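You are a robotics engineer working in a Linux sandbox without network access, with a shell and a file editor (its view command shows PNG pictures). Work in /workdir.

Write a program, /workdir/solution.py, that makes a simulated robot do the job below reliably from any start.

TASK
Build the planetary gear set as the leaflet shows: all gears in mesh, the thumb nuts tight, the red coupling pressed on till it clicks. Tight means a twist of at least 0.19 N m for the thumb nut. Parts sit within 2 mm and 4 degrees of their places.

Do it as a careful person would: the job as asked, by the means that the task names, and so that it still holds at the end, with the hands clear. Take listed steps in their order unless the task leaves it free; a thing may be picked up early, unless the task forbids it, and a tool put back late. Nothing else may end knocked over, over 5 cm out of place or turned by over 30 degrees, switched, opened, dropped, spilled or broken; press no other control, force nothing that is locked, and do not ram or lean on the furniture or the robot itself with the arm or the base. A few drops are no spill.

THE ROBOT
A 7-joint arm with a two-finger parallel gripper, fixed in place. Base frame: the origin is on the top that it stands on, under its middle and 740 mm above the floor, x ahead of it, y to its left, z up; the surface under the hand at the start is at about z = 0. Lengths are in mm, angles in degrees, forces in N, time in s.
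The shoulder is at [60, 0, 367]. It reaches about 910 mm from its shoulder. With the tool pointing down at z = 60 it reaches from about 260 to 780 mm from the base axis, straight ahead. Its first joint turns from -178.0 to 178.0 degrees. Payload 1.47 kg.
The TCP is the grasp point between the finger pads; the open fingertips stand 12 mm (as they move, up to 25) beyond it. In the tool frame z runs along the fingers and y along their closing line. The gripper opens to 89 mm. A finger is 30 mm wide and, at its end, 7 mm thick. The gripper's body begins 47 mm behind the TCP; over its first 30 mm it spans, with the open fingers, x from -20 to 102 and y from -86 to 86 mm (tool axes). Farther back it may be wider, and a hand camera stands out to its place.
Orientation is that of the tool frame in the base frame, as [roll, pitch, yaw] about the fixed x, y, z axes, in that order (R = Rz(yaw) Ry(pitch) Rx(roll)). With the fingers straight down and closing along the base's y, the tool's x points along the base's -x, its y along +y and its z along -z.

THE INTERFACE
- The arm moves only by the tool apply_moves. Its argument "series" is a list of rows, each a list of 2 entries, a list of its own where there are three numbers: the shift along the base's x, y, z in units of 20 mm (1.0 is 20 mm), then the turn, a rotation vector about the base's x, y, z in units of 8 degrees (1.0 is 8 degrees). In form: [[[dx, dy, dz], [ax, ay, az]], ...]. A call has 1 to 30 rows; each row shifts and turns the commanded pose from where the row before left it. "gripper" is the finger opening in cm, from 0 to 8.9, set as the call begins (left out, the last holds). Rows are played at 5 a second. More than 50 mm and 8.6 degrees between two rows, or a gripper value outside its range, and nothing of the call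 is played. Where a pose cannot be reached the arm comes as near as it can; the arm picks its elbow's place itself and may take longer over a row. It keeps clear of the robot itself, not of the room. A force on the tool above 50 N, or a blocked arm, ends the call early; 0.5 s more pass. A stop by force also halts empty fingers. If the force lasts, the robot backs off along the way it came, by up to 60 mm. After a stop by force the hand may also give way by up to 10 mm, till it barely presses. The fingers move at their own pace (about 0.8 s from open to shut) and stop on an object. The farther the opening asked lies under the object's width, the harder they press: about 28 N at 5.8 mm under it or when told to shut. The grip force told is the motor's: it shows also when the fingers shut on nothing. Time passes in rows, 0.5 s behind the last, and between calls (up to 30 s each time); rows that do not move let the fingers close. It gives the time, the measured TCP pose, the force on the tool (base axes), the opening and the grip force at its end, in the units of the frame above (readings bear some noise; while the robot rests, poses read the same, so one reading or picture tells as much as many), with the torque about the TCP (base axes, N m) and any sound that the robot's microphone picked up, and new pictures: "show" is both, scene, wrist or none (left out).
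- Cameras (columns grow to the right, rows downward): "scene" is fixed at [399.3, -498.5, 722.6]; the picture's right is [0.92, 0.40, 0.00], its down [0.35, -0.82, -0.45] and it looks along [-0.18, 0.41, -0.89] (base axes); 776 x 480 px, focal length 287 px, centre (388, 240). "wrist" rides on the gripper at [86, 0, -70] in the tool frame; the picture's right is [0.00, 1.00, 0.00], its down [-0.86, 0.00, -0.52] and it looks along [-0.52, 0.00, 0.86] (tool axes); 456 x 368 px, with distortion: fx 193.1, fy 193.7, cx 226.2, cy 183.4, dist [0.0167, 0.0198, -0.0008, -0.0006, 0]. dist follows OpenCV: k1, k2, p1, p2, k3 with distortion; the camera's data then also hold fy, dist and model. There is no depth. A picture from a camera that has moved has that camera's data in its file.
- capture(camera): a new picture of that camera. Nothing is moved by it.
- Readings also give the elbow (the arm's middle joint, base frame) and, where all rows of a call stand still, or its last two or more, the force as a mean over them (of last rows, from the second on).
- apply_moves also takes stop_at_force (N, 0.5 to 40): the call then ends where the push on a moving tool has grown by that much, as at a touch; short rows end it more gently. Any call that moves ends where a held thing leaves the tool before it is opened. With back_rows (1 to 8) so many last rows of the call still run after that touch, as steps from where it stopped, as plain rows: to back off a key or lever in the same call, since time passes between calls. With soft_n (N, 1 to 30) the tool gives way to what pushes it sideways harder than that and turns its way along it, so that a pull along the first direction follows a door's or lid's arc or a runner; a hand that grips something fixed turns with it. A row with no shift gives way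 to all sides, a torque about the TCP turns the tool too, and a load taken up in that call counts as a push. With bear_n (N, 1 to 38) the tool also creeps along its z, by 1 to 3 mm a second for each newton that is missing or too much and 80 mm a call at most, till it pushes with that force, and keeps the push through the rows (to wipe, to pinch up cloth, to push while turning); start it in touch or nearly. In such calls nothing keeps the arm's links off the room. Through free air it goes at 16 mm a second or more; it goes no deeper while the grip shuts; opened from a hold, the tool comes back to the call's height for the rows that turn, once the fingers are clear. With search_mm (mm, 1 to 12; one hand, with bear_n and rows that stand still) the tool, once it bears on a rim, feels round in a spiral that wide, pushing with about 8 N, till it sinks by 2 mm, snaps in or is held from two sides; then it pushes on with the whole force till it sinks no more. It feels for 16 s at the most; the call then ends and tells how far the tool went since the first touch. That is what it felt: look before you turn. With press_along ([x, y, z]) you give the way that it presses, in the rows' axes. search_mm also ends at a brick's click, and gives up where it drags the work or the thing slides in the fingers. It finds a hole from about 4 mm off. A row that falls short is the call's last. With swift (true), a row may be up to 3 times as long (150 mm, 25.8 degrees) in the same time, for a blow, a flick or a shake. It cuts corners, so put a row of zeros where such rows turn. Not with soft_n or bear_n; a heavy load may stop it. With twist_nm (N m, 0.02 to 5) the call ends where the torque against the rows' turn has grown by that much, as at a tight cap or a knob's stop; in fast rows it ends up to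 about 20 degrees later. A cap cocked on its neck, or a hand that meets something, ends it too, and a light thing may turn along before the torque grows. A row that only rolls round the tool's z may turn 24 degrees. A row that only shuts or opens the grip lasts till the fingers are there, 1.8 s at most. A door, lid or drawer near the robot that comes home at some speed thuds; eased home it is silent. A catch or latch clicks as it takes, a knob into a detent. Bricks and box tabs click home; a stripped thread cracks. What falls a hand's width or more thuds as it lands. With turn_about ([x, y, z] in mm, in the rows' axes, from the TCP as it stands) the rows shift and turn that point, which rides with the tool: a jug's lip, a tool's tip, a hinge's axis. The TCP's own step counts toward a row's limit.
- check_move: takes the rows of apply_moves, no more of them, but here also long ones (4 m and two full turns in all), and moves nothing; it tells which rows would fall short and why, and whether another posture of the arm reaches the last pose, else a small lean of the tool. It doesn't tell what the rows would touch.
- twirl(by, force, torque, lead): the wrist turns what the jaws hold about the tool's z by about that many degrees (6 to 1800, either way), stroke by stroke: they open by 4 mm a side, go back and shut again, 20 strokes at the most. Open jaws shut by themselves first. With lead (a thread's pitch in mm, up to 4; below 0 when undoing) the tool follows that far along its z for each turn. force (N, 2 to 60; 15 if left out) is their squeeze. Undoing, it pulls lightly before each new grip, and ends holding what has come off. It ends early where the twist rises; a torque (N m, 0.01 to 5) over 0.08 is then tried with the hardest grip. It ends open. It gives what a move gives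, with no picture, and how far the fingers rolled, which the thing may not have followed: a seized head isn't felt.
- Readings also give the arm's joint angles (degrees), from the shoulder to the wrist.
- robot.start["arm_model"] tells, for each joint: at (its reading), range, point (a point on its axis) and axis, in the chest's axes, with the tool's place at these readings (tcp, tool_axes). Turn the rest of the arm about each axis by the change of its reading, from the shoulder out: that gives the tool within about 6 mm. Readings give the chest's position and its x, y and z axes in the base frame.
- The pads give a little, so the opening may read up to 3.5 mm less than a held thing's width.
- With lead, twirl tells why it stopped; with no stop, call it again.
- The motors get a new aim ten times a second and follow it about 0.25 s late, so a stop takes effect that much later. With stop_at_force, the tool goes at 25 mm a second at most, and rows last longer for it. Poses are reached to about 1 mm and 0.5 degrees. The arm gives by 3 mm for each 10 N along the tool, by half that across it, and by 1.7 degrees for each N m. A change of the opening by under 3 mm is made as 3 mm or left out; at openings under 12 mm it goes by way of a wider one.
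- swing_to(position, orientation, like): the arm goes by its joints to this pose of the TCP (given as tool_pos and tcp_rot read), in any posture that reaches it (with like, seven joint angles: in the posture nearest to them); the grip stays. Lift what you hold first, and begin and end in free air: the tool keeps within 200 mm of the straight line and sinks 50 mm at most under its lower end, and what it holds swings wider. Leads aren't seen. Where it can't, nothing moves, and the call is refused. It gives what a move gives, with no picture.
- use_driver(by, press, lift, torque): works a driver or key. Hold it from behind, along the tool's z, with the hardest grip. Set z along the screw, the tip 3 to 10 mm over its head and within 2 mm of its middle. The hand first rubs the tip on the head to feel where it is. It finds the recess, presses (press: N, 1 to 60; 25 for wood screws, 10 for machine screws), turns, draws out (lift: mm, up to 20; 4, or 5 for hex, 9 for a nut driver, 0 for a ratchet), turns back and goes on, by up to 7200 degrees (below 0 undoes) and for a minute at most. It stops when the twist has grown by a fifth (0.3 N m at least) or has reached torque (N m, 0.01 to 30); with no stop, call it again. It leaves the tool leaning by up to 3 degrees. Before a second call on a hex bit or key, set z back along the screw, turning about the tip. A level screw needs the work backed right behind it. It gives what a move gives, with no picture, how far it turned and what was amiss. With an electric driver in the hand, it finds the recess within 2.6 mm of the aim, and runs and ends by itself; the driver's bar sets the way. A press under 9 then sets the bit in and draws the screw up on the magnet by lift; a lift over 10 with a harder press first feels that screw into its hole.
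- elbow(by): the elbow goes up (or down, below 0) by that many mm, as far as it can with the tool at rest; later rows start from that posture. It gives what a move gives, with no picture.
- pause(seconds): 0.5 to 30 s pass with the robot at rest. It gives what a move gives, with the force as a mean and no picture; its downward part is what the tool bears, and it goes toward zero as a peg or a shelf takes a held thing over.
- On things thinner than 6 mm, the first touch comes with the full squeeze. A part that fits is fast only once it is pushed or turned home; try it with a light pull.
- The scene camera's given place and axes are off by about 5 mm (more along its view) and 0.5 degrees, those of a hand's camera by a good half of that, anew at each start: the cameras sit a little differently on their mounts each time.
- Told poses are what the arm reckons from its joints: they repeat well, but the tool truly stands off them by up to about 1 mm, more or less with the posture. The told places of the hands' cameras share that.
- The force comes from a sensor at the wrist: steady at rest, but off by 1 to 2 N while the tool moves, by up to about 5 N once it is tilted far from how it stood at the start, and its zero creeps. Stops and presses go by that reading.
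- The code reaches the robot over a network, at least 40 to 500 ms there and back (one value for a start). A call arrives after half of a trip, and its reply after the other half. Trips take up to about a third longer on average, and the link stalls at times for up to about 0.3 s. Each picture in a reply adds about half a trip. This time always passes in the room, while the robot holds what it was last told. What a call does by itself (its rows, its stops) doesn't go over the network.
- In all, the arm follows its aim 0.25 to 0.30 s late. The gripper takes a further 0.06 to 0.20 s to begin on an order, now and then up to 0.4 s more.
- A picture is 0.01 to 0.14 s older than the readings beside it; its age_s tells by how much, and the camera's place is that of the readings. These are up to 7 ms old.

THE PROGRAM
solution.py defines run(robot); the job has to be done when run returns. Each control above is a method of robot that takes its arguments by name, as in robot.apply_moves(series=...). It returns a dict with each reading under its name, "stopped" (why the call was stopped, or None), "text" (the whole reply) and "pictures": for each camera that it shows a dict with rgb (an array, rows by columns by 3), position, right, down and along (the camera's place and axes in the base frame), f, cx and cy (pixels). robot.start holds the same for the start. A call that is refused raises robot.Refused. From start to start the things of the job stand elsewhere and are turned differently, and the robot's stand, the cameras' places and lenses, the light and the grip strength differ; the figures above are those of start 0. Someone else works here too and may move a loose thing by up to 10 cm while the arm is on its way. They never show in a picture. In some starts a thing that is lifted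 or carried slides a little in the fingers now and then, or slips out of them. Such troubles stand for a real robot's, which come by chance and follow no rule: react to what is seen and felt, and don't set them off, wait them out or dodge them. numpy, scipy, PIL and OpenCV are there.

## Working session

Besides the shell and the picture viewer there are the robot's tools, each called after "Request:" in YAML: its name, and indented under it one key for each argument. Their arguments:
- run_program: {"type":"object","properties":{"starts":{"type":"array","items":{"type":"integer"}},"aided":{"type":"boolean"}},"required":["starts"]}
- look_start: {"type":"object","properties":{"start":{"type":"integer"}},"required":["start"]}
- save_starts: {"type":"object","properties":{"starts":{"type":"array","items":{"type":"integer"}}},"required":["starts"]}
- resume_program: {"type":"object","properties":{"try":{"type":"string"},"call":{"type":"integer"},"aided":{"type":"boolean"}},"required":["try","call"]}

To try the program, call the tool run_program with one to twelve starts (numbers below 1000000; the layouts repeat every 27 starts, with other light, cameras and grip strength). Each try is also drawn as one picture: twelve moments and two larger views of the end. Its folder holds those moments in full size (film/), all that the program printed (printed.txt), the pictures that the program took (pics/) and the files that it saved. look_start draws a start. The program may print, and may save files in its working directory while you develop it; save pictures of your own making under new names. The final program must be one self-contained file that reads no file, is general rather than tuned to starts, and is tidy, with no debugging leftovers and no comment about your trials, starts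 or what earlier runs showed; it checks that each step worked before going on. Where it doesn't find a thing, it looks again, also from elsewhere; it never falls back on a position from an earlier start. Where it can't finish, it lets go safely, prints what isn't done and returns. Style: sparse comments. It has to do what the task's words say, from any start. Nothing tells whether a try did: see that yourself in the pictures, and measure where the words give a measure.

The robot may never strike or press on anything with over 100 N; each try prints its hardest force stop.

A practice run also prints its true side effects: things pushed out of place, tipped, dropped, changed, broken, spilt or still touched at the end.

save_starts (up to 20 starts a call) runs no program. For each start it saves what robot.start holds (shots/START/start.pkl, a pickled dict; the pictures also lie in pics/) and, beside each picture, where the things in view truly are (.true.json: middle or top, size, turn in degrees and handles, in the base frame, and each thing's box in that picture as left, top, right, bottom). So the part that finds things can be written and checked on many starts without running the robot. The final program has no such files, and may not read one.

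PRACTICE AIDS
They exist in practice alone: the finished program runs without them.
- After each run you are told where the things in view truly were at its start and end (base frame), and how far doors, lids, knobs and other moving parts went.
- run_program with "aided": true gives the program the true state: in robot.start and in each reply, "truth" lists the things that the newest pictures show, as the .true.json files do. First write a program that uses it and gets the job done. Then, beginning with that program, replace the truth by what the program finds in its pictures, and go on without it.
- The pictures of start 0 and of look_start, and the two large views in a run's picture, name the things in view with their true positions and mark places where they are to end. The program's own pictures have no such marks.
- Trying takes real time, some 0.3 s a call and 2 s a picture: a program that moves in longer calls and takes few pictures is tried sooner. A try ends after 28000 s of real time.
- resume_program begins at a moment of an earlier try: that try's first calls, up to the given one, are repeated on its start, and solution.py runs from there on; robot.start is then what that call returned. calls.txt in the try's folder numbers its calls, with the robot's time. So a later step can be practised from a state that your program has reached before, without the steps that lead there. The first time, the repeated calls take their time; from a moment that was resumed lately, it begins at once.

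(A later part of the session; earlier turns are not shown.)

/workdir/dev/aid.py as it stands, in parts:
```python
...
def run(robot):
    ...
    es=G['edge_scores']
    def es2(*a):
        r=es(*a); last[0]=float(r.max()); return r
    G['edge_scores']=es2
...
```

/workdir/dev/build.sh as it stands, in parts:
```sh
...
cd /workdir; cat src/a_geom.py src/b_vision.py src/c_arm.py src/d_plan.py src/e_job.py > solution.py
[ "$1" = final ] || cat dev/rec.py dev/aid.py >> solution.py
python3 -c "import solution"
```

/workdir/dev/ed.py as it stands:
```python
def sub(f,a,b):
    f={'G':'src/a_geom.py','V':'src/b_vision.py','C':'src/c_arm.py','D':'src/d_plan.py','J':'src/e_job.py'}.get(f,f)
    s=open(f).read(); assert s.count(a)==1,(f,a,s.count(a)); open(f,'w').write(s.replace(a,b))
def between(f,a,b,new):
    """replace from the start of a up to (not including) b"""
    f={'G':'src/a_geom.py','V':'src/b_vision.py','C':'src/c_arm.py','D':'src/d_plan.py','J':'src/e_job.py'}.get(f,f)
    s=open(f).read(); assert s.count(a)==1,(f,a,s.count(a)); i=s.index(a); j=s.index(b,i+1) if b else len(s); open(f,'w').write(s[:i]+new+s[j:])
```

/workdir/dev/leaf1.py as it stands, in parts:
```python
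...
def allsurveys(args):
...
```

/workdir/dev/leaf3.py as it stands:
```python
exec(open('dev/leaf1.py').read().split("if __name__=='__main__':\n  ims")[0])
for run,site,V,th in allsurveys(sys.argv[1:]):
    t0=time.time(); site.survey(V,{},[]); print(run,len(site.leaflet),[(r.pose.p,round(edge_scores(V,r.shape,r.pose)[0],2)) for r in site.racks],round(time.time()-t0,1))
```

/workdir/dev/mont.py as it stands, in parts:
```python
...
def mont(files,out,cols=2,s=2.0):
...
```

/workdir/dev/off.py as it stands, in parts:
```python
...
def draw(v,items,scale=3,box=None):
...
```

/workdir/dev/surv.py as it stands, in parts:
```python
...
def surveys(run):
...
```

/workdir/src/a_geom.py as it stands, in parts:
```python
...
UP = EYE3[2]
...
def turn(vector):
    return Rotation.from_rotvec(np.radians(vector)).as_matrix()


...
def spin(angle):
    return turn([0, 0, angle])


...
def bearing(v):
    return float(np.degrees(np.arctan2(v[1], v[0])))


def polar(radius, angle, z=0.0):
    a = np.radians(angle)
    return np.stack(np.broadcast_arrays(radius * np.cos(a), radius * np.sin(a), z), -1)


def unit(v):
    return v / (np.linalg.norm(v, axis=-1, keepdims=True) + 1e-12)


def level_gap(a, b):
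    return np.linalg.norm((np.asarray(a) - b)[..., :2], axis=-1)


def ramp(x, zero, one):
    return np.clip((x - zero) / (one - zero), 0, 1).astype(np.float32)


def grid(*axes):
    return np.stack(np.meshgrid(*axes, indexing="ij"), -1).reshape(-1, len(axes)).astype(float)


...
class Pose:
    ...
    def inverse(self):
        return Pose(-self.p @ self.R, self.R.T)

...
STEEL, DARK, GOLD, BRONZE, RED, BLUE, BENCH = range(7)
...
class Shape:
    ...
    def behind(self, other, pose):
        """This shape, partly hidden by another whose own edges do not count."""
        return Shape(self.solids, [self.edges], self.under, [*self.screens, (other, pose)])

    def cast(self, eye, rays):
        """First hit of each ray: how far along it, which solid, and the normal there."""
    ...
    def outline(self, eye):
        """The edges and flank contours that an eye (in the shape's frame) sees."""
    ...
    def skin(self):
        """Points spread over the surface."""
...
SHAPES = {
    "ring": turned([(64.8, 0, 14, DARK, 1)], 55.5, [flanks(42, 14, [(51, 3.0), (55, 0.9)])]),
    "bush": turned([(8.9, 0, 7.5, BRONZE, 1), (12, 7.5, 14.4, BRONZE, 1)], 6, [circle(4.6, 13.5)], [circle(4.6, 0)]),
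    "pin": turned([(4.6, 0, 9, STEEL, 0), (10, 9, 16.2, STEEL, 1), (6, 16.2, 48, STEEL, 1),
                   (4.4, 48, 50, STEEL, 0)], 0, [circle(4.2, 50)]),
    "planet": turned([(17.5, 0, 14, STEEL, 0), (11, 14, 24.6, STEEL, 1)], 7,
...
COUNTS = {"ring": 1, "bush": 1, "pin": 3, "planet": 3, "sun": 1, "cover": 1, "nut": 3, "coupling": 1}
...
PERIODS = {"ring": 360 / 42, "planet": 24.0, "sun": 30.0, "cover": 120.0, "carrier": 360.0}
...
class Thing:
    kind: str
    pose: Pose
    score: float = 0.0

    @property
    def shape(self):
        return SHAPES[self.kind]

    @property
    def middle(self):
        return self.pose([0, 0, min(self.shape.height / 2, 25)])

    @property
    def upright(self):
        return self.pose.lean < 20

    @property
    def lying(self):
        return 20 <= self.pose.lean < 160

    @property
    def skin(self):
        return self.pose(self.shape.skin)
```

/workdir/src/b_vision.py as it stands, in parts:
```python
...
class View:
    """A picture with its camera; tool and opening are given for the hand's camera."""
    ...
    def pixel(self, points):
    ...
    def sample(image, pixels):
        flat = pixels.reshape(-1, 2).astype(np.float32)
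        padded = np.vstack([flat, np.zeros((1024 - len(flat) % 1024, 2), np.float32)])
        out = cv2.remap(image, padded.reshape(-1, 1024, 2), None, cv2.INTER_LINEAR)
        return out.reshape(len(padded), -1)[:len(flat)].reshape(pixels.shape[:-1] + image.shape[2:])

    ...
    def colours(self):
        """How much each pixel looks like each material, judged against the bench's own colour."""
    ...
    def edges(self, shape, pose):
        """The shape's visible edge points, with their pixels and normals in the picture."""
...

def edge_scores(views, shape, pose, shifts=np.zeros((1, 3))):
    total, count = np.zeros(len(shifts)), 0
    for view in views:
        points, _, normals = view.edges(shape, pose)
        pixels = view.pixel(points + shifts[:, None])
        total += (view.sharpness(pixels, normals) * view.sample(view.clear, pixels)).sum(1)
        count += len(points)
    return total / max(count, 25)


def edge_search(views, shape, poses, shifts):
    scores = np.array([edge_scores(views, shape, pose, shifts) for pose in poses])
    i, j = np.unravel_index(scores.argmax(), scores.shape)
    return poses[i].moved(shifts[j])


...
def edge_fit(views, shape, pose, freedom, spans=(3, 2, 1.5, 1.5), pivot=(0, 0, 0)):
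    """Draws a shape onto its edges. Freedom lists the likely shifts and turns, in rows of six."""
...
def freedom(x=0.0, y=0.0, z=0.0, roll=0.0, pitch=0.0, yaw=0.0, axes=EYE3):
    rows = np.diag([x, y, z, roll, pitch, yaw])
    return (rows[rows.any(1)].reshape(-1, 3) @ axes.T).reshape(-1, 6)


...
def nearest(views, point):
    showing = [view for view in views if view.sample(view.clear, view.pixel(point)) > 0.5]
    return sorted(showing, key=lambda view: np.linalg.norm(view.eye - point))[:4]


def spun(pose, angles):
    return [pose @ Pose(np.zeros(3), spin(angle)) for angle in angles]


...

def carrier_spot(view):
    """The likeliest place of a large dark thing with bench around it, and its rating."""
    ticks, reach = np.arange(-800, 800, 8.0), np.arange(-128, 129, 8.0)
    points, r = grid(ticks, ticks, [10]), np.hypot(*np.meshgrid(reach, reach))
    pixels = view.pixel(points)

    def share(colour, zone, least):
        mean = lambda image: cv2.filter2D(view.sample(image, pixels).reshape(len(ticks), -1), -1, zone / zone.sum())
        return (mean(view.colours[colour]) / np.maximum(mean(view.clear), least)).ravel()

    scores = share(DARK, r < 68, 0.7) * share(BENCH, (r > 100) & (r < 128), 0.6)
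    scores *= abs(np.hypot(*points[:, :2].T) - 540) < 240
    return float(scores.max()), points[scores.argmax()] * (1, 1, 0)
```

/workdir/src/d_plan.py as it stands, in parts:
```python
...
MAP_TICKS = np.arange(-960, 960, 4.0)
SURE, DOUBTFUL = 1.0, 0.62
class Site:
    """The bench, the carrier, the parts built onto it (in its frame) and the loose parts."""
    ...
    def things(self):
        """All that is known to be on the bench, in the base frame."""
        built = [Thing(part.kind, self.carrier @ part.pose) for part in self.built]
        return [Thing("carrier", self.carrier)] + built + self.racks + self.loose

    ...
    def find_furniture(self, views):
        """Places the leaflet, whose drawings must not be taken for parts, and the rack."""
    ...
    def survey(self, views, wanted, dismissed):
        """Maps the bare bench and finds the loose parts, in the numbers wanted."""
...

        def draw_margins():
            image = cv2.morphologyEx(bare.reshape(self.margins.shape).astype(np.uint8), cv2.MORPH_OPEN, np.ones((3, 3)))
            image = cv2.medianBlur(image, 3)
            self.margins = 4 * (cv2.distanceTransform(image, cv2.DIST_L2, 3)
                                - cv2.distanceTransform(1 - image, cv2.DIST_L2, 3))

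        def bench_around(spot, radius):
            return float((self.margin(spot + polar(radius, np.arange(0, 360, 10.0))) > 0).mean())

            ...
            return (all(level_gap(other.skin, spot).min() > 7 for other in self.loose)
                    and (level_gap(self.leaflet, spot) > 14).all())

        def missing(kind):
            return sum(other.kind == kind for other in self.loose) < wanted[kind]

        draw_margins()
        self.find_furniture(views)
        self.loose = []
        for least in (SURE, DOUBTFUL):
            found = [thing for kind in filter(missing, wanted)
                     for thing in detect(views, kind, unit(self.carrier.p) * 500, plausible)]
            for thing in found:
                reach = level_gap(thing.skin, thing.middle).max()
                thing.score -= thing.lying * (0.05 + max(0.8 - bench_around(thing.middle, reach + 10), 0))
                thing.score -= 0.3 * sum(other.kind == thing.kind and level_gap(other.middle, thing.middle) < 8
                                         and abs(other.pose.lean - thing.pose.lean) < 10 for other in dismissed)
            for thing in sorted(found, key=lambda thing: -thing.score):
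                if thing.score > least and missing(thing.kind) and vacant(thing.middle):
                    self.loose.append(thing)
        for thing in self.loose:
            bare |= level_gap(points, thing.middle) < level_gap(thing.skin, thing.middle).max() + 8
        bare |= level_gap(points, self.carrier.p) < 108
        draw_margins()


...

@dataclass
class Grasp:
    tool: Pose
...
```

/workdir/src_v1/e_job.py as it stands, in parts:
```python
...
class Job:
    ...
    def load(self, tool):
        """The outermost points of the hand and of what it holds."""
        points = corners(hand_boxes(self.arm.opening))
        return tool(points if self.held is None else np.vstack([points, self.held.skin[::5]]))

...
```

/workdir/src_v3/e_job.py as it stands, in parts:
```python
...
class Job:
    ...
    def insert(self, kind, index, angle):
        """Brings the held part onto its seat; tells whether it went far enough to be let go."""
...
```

```bash
cd /workdir; python3 - <<'EOF'
exec(open('dev/ed.py').read())
between('D','''        def draw_margins():''','''        def bench_around''','''        bare = cv2.morphologyEx(bare.reshape(self.margins.shape).astype(np.uint8), cv2.MORPH_OPEN, np.ones((3, 3)))

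        def draw_margins(things):
            known = np.zeros_like(bare)
            for thing in things:
                known[tuple(np.clip((thing.skin[:, :2].T - MAP_TICKS[0] + 2) // 4, 0, len(known) - 1).astype(int))] = 1
            image = cv2.medianBlur(bare | cv2.dilate(known, np.ones((5, 5))), 3)
            self.margins = 4 * (cv2.distanceTransform(image, cv2.DIST_L2, 3)
                                - cv2.distanceTransform(1 - image, cv2.DIST_L2, 3))

''')
sub('D','''> 0.6

        bare = cv2''','''> 0.6
        bare = cv2''')
sub('D','''        draw_margins()
        self.find_furniture(views)
        self.loose = []
        for least in (SURE, DOUBTFUL):
''','''        self.loose = []
        draw_margins([Thing("carrier", self.carrier)])
        self.find_furniture(views)
        for least in (SURE, DOUBTFUL):
            draw_margins(self.things())
''')
sub('D','''thing.score -= thing.lying * (0.05 + max(0.8 - bench_around(thing.middle, reach + 10), 0))''',
'''hemmed = max(0.8 - bench_around(thing.middle, reach + 10), 0)
                thing.score -= 0.05 + hemmed if thing.lying else hemmed * (least < SURE)''')
between('D','''        for thing in self.loose:
            bare |=''','''

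# ----''','''        draw_margins(self.things())
''')
EOF
python3 dev/leaf3.py 014_start8 015_start{14,22} ; python3 dev/surv.py 015_start10:0,3 015_start20:0,1,2,3 015_start14:0,1,2 015_start22:0,1 015_start23:0,1 015_start4 015_start5 015_start24 014_start8:0 014_start11:0 014_start18:0 014_start20 009_start0 009_start2
```

```text
014_start8 3457 [(array([213.59, -49.78,   0.  ]), np.float64(0.6))] 1.3
015_start14 3457 [(array([ 197.73, -200.34,    0.  ]), np.float64(0.6))] 1.2
015_start22 3457 [(array([ 251.68, -200.53,    0.  ]), np.float64(0.63))] 1.2
015_start10 26 8 14 / 14 15s sun 1.13 [501. 457.] lean 104 ok
015_start10 317 10 6 / 6 6s sun 1.18 [502. 457.] lean 104 ok
015_start20 26 8 14 / 14 20s pin 1.12 [503. 164.] lean 0 ok; pin 0.81 [155.  18.] lean 0 ok
015_start20 118 10 12 / 12 13s pin 0.78 [156.  19.] lean 0 ok; pin 0.64 [  42. -154.] lean 0 FALSE
015_start20 164 10 11 / 11 13s pin 0.80 [155.  19.] lean 0 ok; pin 0.65 [  43. -153.] lean 0 FALSE
015_start20 207 10 10 / 11 22s planet 1.13 [ 302. -103.] lean 0 ok; pin 0.69 [350. -44.] lean 0 FALSE
015_start14 26 8 14 / 14 17s pin 1.14 [ 305. -253.] lean 0 ok; pin 1.10 [ 505. -183.] lean 0 ok; pin 0.99 [ 193. -259.] lean 0 ok
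015_start14 138 10 9 / 10 14s 
015_start14 163 10 9 / 10 12s 
015_start22 26 8 14 / 14 15s pin 0.89 [ 242. -273.] lean 97 ok
015_start22 157 8 10 / 10 11s pin 0.96 [ 243. -273.] lean 97 ok
015_start23 26 8 14 / 14 14s bush 1.13 [837. 201.] lean 0 ok
015_start23 79 8 13 / 14 13s 
015_start4 26 8 14 / 14 11s 
015_start4 52 10 14 / 14 13s 
015_start5 26 8 14 / 14 13s sun 1.15 [748. 239.] lean 0 ok; pin 0.99 [ 511. -133.] lean 0 ok
015_start5 138 10 11 / 11 9s pin 1.13 [623. 105.] lean 97 ok
015_start5 458 10 4 / 4 4s 
015_start24 26 8 14 / 14 16s pin 1.09 [ 292. -422.] lean 0 ok
014_start8 26 8 14 / 14 16s pin 1.13 [251. -86.] lean 0 ok
014_start11 26 8 14 / 14 16s 
014_start18 26 8 14 / 14 13s pin 1.09 [525.  13.] lean 0 ok
014_start20 26 8 14 / 14 19s pin 1.14 [503. 164.] lean 0 ok; pin 0.82 [156.  19.] lean 0 ok
014_start20 129 8 10 / 10 15s pin 0.71 [155.  18.] lean 0 ok
014_start20 162 10 10 / 10 16s sun 1.26 [368.  65.] lean 104 ok; pin 0.82 [155.  18.] lean 0 ok
014_start20 209 10 10 / 10 15s sun 1.23 [368.  65.] lean 104 ok; pin 0.84 [156.  18.] lean 0 ok
014_start20 398 10 10 / 10 16s sun 1.19 [652.  25.] lean 104 ok; pin 0.85 [156.  18.] lean 0 ok
014_start20 500 10 10 / 10 16s sun 1.19 [652.  25.] lean 104 ok; pin 0.81 [155.  18.] lean 0 ok
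009_start0 14 15s pin 1.14 [ 528. -245.] lean 0 ok
009_start2 14 15s pin 1.10 [ 402. -219.] lean 0 ok; sun 1.10 [ 185. -149.] lean 0 ok; pin 1.09 [ 559. -178.] lean 0 ok
```

```bash
cd /workdir
python3 - <<'EOF'
exec(open('dev/ed.py').read())
sub('G','''@dataclass
class Pose:''','''def tilting(axis):
    """The shortest turn from upright to an axis."""
    return spin(bearing(axis)) @ turn([0, np.degrees(np.arccos(np.clip(axis[2], -1, 1))), 0]) @ spin(-bearing(axis))


def spread(rows, count):
    return rows[np.linspace(0, len(rows) - 1, count).astype(int)]


@dataclass
class Pose:''')
sub('G','''    score: float = 0.0

    @property
    def shape''','''    score: float = 0.0
    stray: bool = False

    @property
    def shape''')
sub('V','''def carrier_spot(view):''','''def strange_edges(view, known):
    """The edges that the known things do not explain, as vectors of twice their normal's angle."""
    gx, gy = (cv2.Sobel(view.tones, -1, k, 1 - k) / 8 for k in (1, 0))
    doubled = np.dstack([(gx * gx - gy * gy).sum(2), (2 * gx * gy).sum(2)])
    weight = cv2.erode(view.clear, np.ones((3, 3)))
    for thing in known:
        _, pixels, normals = view.edges(among(thing, known), thing.pose)
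        ends = pixels[:, None] + normals[:, None, ::-1] * [[2.5, -2.5], [-2.5, 2.5]]
        cv2.polylines(weight, (16 * ends).round().astype(np.int32), False, 0.3, 2, shift=4)
    return doubled * (weight / (np.linalg.norm(doubled, axis=2) + 0.025 ** 2))[..., None]


def among(thing, known):
    """A thing's shape, partly hidden by its neighbours."""
    shape = thing.shape
    for other in known:
        if other is not thing and level_gap(other.middle, thing.middle) < 130:
            shape = shape.behind(other.shape, thing.pose.inverse() @ other.pose)
    return shape


class Hunt:
    """Finds a part that has come to rest anyhow near a spot, by sifting and varying random poses."""

    def __init__(self, views, kind, spot, known):
        self.views, self.kind, self.spot = views, kind, spot * (1, 1, 0)
        self.known = [thing for thing in known if level_gap(thing.middle, spot) < 260]
        self.edges = [strange_edges(view, self.known) for view in views]
        shape = SHAPES[kind]
        self.middle = UP * shape.height / 2
        self.core = spread(shape.skin, 41) - self.middle
        colour = int(shape.solids[shape.solids[:, 2].argmax(), 6])
        self.colours = [view.colours[colour] if colour > DARK else view.clear - view.colours[BENCH] for view in views]
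        eyes = self.middle + polar(180, np.arange(0, 181, 10))[:, [1, 2, 0]]
        self.outlines = np.array([spread(shape.outline(eye), 41) for eye in eyes]) - [*self.middle, 0, 0, 0]
        eye, ticks = self.spot + UP * 1e4, np.arange(-200, 200, 2.0)
        rays = grid(ticks, ticks, [-1e4])
        depths = [thing.shape.cast(thing.pose.inverse()(eye), rays @ thing.pose.R)[0] for thing in self.known]
        relief = 1e4 * (1 - np.min(depths + [np.ones(len(rays))], 0)).reshape(len(ticks), -1)
        self.relief = cv2.erode(relief.astype(np.float32), np.ones((3, 3)))

    @staticmethod
    def frames(axes, toward):
        across = unit(toward - (toward * axes).sum(1, keepdims=True) * axes)
        return np.stack([across, np.cross(axes, across), axes], 1)

    def sunk(self, middles, axes):
        """How deep these poses lie in the bench or the known things."""
        points = self.core @ self.frames(axes, UP) + middles[:, None]
        return (View.sample(self.relief, (points - self.spot)[..., 1::-1] / 2 + 100) - points[..., 2]).max(1)

    def rate(self, middles, axes, fields):
        scores = np.zeros(len(middles))
        for view, doubled, colour in zip(self.views, fields, self.colours):
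            toward = unit(view.eye - middles)
            frames = self.frames(axes, toward)
            angles = np.degrees(np.arccos(np.clip((toward * axes).sum(1), -1, 1)))
            rows = self.outlines[np.rint(angles / 10).astype(int)]
            points = rows[..., :3] @ frames + middles[:, None]
            pixels = view.pixel(points)
            x, y = np.moveaxis(view.pixel(points + 0.1 * rows[..., 3:] @ frames) - pixels, -1, 0)
            a, b = np.moveaxis(view.sample(doubled, pixels), -1, 0)
            scores += ((a * (y * y - x * x) - 2 * b * x * y) / (x * x + y * y + 1e-9)).mean(1)
            scores += 0.3 * view.sample(colour, view.pixel(self.core[::4] @ frames + middles[:, None])).mean(1)
        sunk = self.sunk(middles, axes)
        return scores / len(self.views) - 0.15 * (ramp(sunk, 2, 8) + ramp(sunk, -16, -26))

    def guesses(self):
        random, count = np.random.default_rng(0), 120000
        middles = self.spot + polar(110 * random.random(count) ** 0.75, 360 * random.random(count))
        axes = unit(random.normal(size=(count, 3)) + 1.5 * UP * (self.kind in ("ring", "cover")))
        middles[:, 2] += self.sunk(middles, axes) + np.maximum(random.uniform(-20, 15, count), 0)
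        middles, axes = middles[:, None], axes[:, None]
        for keep, blur, step in HUNT_ROUNDS:
            fields = [cv2.GaussianBlur(edges, (0, 0), blur) * (1 + blur ** 2) ** 0.5 for edges in self.edges]
            fields = [each / np.maximum(np.linalg.norm(each, axis=2, keepdims=True), 1) for each in fields]
            chunks = zip(*(np.array_split(each.reshape(-1, 3), 40) for each in (middles, axes)))
            scores = np.hstack([self.rate(*chunk, fields) for chunk in chunks]).reshape(len(middles), -1)
            best = np.argsort(-scores.max(1))[:keep]
            middles, axes = (each[best, scores[best].argmax(1), None] for each in (middles, axes))
            noise = step * random.normal(size=(2, keep, min(24000 // keep, 60), 3))
            noise[:, :, :2] = 0
            middles, axes = middles + noise[0], unit(axes + noise[1] / np.linalg.norm(self.core, axis=1).max())
            axes[:, 1::6] *= -1
        return middles[:, 0], axes[:, 0]

    def refine(self, middle, axis):
        pose = Pose(middle, tilting(axis)) @ Pose(-self.middle)
        shape, period = among(Thing(self.kind, pose), self.known), PERIODS.get(self.kind)
        turns = np.arange(0, period, min(period / 8, 4)) if period else [0]
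        pose = edge_search(self.views, shape, spun(pose, turns), grid(*[(-1, 0, 1)] * 3))
        pose = edge_fit(self.views, shape, pose, freedom(1, 1, 1, 3, 3, 2 * bool(period), pose.R),
                        (2, 1.5, 1.5), self.middle)
        thing = Thing(self.kind, pose, stray=True)
        whole = sum(len(view.edges(thing.shape, pose)[0]) for view in self.views)
        thing.score = float(edge_scores(self.views, among(thing, self.known), pose, least=25 + 0.6 * whole)[0])
        return thing

    def best(self):
        distinct = []
        for middle, axis in zip(*self.guesses()):
            if all(np.linalg.norm(middle - other) > 4 or axis @ way < 0.94 for other, way in distinct):
                distinct.append((middle, axis))
        return max((self.refine(*guess) for guess in distinct[:10]), key=lambda thing: thing.score)


def carrier_spot(view):''')
sub('V','def strange_edges(view, known):','''# How many guesses are kept, how much the edges are blurred and how far the guesses are then varied.
HUNT_ROUNDS = [(4000, 2.5, 2.5), (2000, 2.5, 2), (1000, 2, 1.6), (600, 1.6, 1.3), (300, 1.3, 1), (150, 1, 0.7), (100, 1, 0)]


def strange_edges(view, known):''')
sub('V','def edge_scores(views, shape, pose, shifts=np.zeros((1, 3))):','def edge_scores(views, shape, pose, shifts=np.zeros((1, 3)), least=25):')
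sub('V','return total / max(count, 25)','return total / max(count, least)')
sub('dev/aid.py','''    def es2(*a):
        r=es(*a);''','''    def es2(*a,**k):
        r=es(*a,**k);''')
EOF
cat > dev/t6.py <<'EOF'
exec(open('dev/surv.py').read().split("if __name__")[0])
sys.path.insert(0,'dev'); from mont import mont
def site_of(s):
    site=Site(Pose(*s['carrier'])); T=lambda t:Thing(t[0],Pose(t[1],t[2]),t[3]); site.built=[T(t) for t in s['built']]; site.loose=[T(t) for t in s['loose']]; return site
def show(h,t,truth):
    print(t.kind,f'{t.score:.2f}',t.pose(h.middle),f'lean {t.pose.lean:.0f}',truth)
ims=[]
log=pickle.load(open('runs/015_start20/log.pkl','rb')); s=[x for x in pickle.load(open('runs/015_start20/states.pkl','rb')) if x['call']<=88][-1]
site=site_of(s); V=[view(log,i,s['mount']) for i in(92,94,96)]
for kind in ('pin','nut','planet','sun'):
    t0=time.time(); h=Hunt(V,kind,np.array([485.,7,0]),site.things()); t=h.best(); show(h,t,('479 27 27 110',round(time.time()-t0)))
    if kind=='pin': ims+=[draw(v,[(among(t,h.known),t.pose)],3,(t.middle,70)) for v in V]; e=h.edges[0]; ims.append(np.uint8(np.dstack([128+127*e[...,0],128+127*e[...,1],128+0*e[...,0]])))
end,s,V,th=list(surveys('015_start14'))[1]; site=site_of(s); site.survey(V,{k:COUNTS[k]-sum(b[0]==k for b in s['built']) for k in COUNTS if k not in('ring','bush')},[])
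V=nearest(V,np.array([193.,-260,10]))
h=Hunt(V,'pin',np.array([193.,-260,0]),site.things()); t=h.best(); show(h,t,'196 -234 15 69'); ims+=[draw(v,[(among(t,h.known),t.pose)],3,(t.middle,70)) for v in V]
mont(ims,'dev/a.png',4,0.9)
EOF
python3 dev/t6.py
```

```text
pin 0.45 [477.39  27.92  26.52] lean 109 ('479 27 27 110', 5)
nut 0.37 [435.5  -98.65  19.02] lean 22 ('479 27 27 110', 5)
planet 0.40 [485.37  23.76  35.59] lean 68 ('479 27 27 110', 5)
sun 0.40 [471.51  15.1   34.78] lean 75 ('479 27 27 110', 5)
pin 0.56 [ 195.14 -240.52   12.67] lean 116 196 -234 15 69
```

View /workdir/dev/a.png

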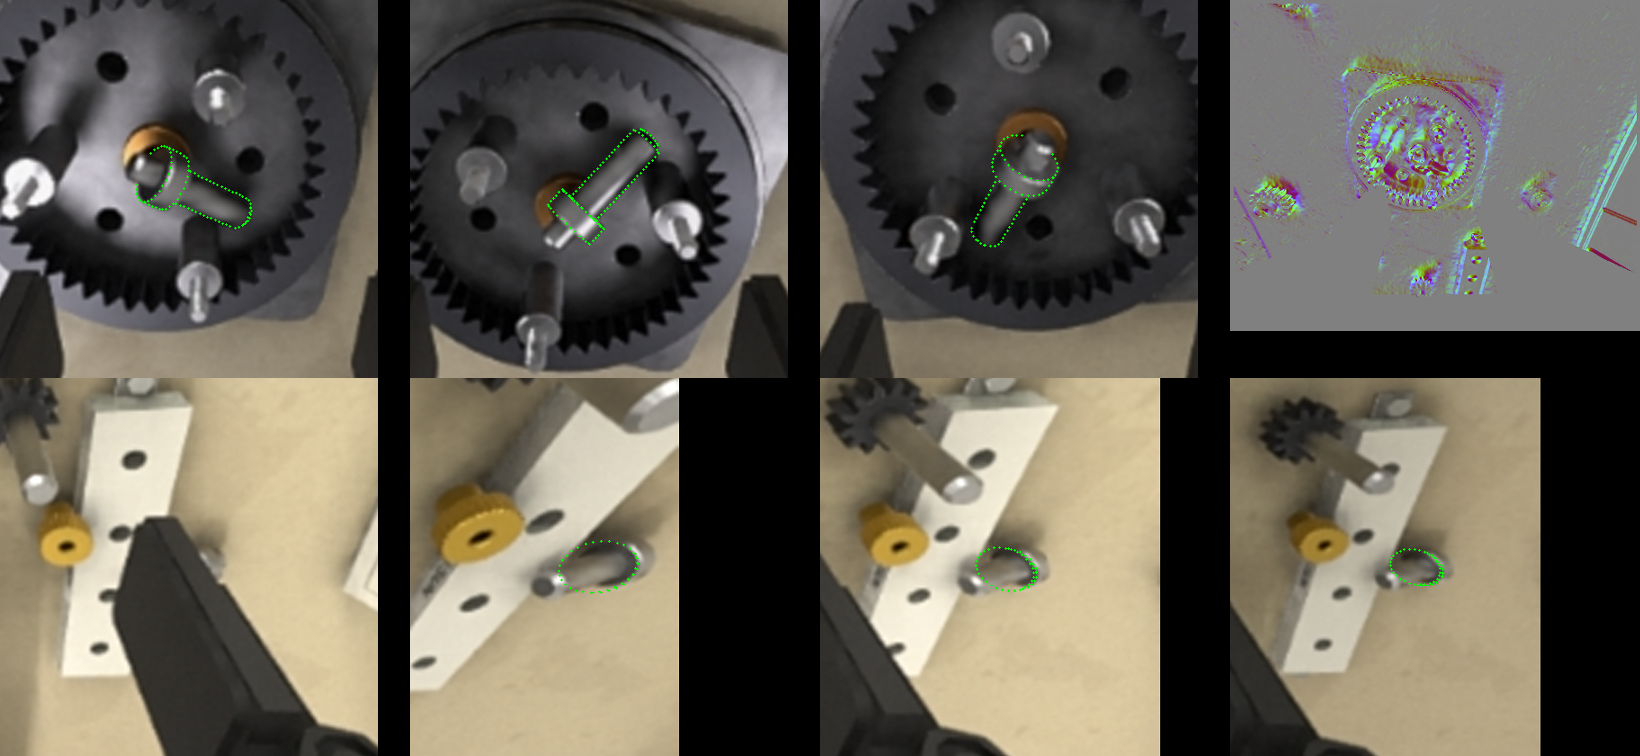

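```bash
cd /workdir; grep -h "wring" runs/015_start{24,4,5}/notes.txt | cut -c1-330 | head -30
```

```text
358 t720 wring 0.1 rest 0.0 -0.09 [(-159.5, 0.1)] F [-1.1 -0.2  0.9]
370 t736 wring 0.39 rest 0.0 0.04 [(-68.7, 0.39), (-71.6, 0.45), (-74.6, 0.41), (-77.6, 0.31), (-81.0, 0.31), (-83.9, 0.27), (-86.8, 0.25), (-90.0, 0.22), (-92.9, 0.19)] F [-0.8 -0.1  0.9]
478 t943 wring 0.29 rest 0.0 -0.07 [(-5.8, 0.14), (-7.8, 0.11), (-9.8, 0.13), (-11.8, 0.18), (-13.6, 0.15), (-15.6, 0.19), (-17.5, 0.29)] F [-0.1 -0.4  1.1]
581 t1144 wring 0.26 rest 0.0 -0.12 [(-21.9, 0.11), (-23.7, 0.14), (-25.5, 0.17), (-27.5, 0.2), (-29.4, 0.26)] F [-0.7 -0.8  0.9]
404 t800 wring 0.26 rest 0.0 -0.14 [(49.8, 0.14), (47.8, 0.18), (46.0, 0.17), (43.8, 0.22), (41.9, 0.26), (39.1, 0.25), (36.0, 0.36), (33.3, 0.39), (30.4, 0.46), (27.1, 0.4), (23.9, 0.38), (20.9, 0.34), (17.9, 0.34)] F [-0.5 -0.5 -0.2]
507 t1000 wring 0.14 rest 0.0 -0.1 [(-73.0, 0.11), (-75.1, 0.12), (-77.1, 0.11), (-78.9, 0.14)] F [-0.2  0.4 -0.4]
512 t1008 wring 0.26 rest 0.02 -0.32 [(1.6, 0.05), (0.1, 0.28)] F [ 2.2 -0.8 -0.2]
608 t1203 wring -0.02 rest 0.0 -0.02 [] F [-0.6  1.  -0.1]
612 t1210 wring 0.32 rest 0.0 0.05 [(136.8, 0.32)] F [ 2.3 -0.4  0.1]
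558 t1202 wring 0.17 rest 0.0 -0.11 [(5.9, 0.13), (4.0, 0.13), (2.0, 0.17)] F [-0.1 -0.8 -0.4]
570 t1218 wring 0.3 rest -0.01 -0.01 [(99.8, 0.29), (97.0, 0.31), (94.0, 0.3), (90.8, 0.25), (87.8, 0.26), (84.7, 0.17), (81.8, 0.19), (78.7, 0.16), (75.6, 0.12)] F [ 0.2 -0.7 -0.4]
677 t1429 wring 0.27 rest 0.0 -0.18 [(12.5, 0.19), (10.4, 0.19), (8.4, 0.27)] F [ 0.1 -1.4 -0.6]
798 t1671 wring 0.19 rest -0.01 -0.04 [(-85.9, 0.07), (-87.8, 0.07), (-89.9, 0.05), (-91.7, 0.15), (-93.7, 0.18), (-95.7, 0.12), (-97.5, 0.15), (-99.8, 0.18), (-101.7, 0.15), (-103.8, 0.14), (-106.0, 0.11), (-108.0, 0.07), (-110.1, 0.07), (-112.2, 0.03), (-113.8, 0.03), (-116.2, 0.0), (-118.2, -0.05)] F [-2.7  0.5 -0.2]
803 t1679 wring 0.34 rest -0.02 -0.13 [(-39.2, 0.15), (-41.0, 0.32)] F [ 0.3 -1.1 -1.1]
```

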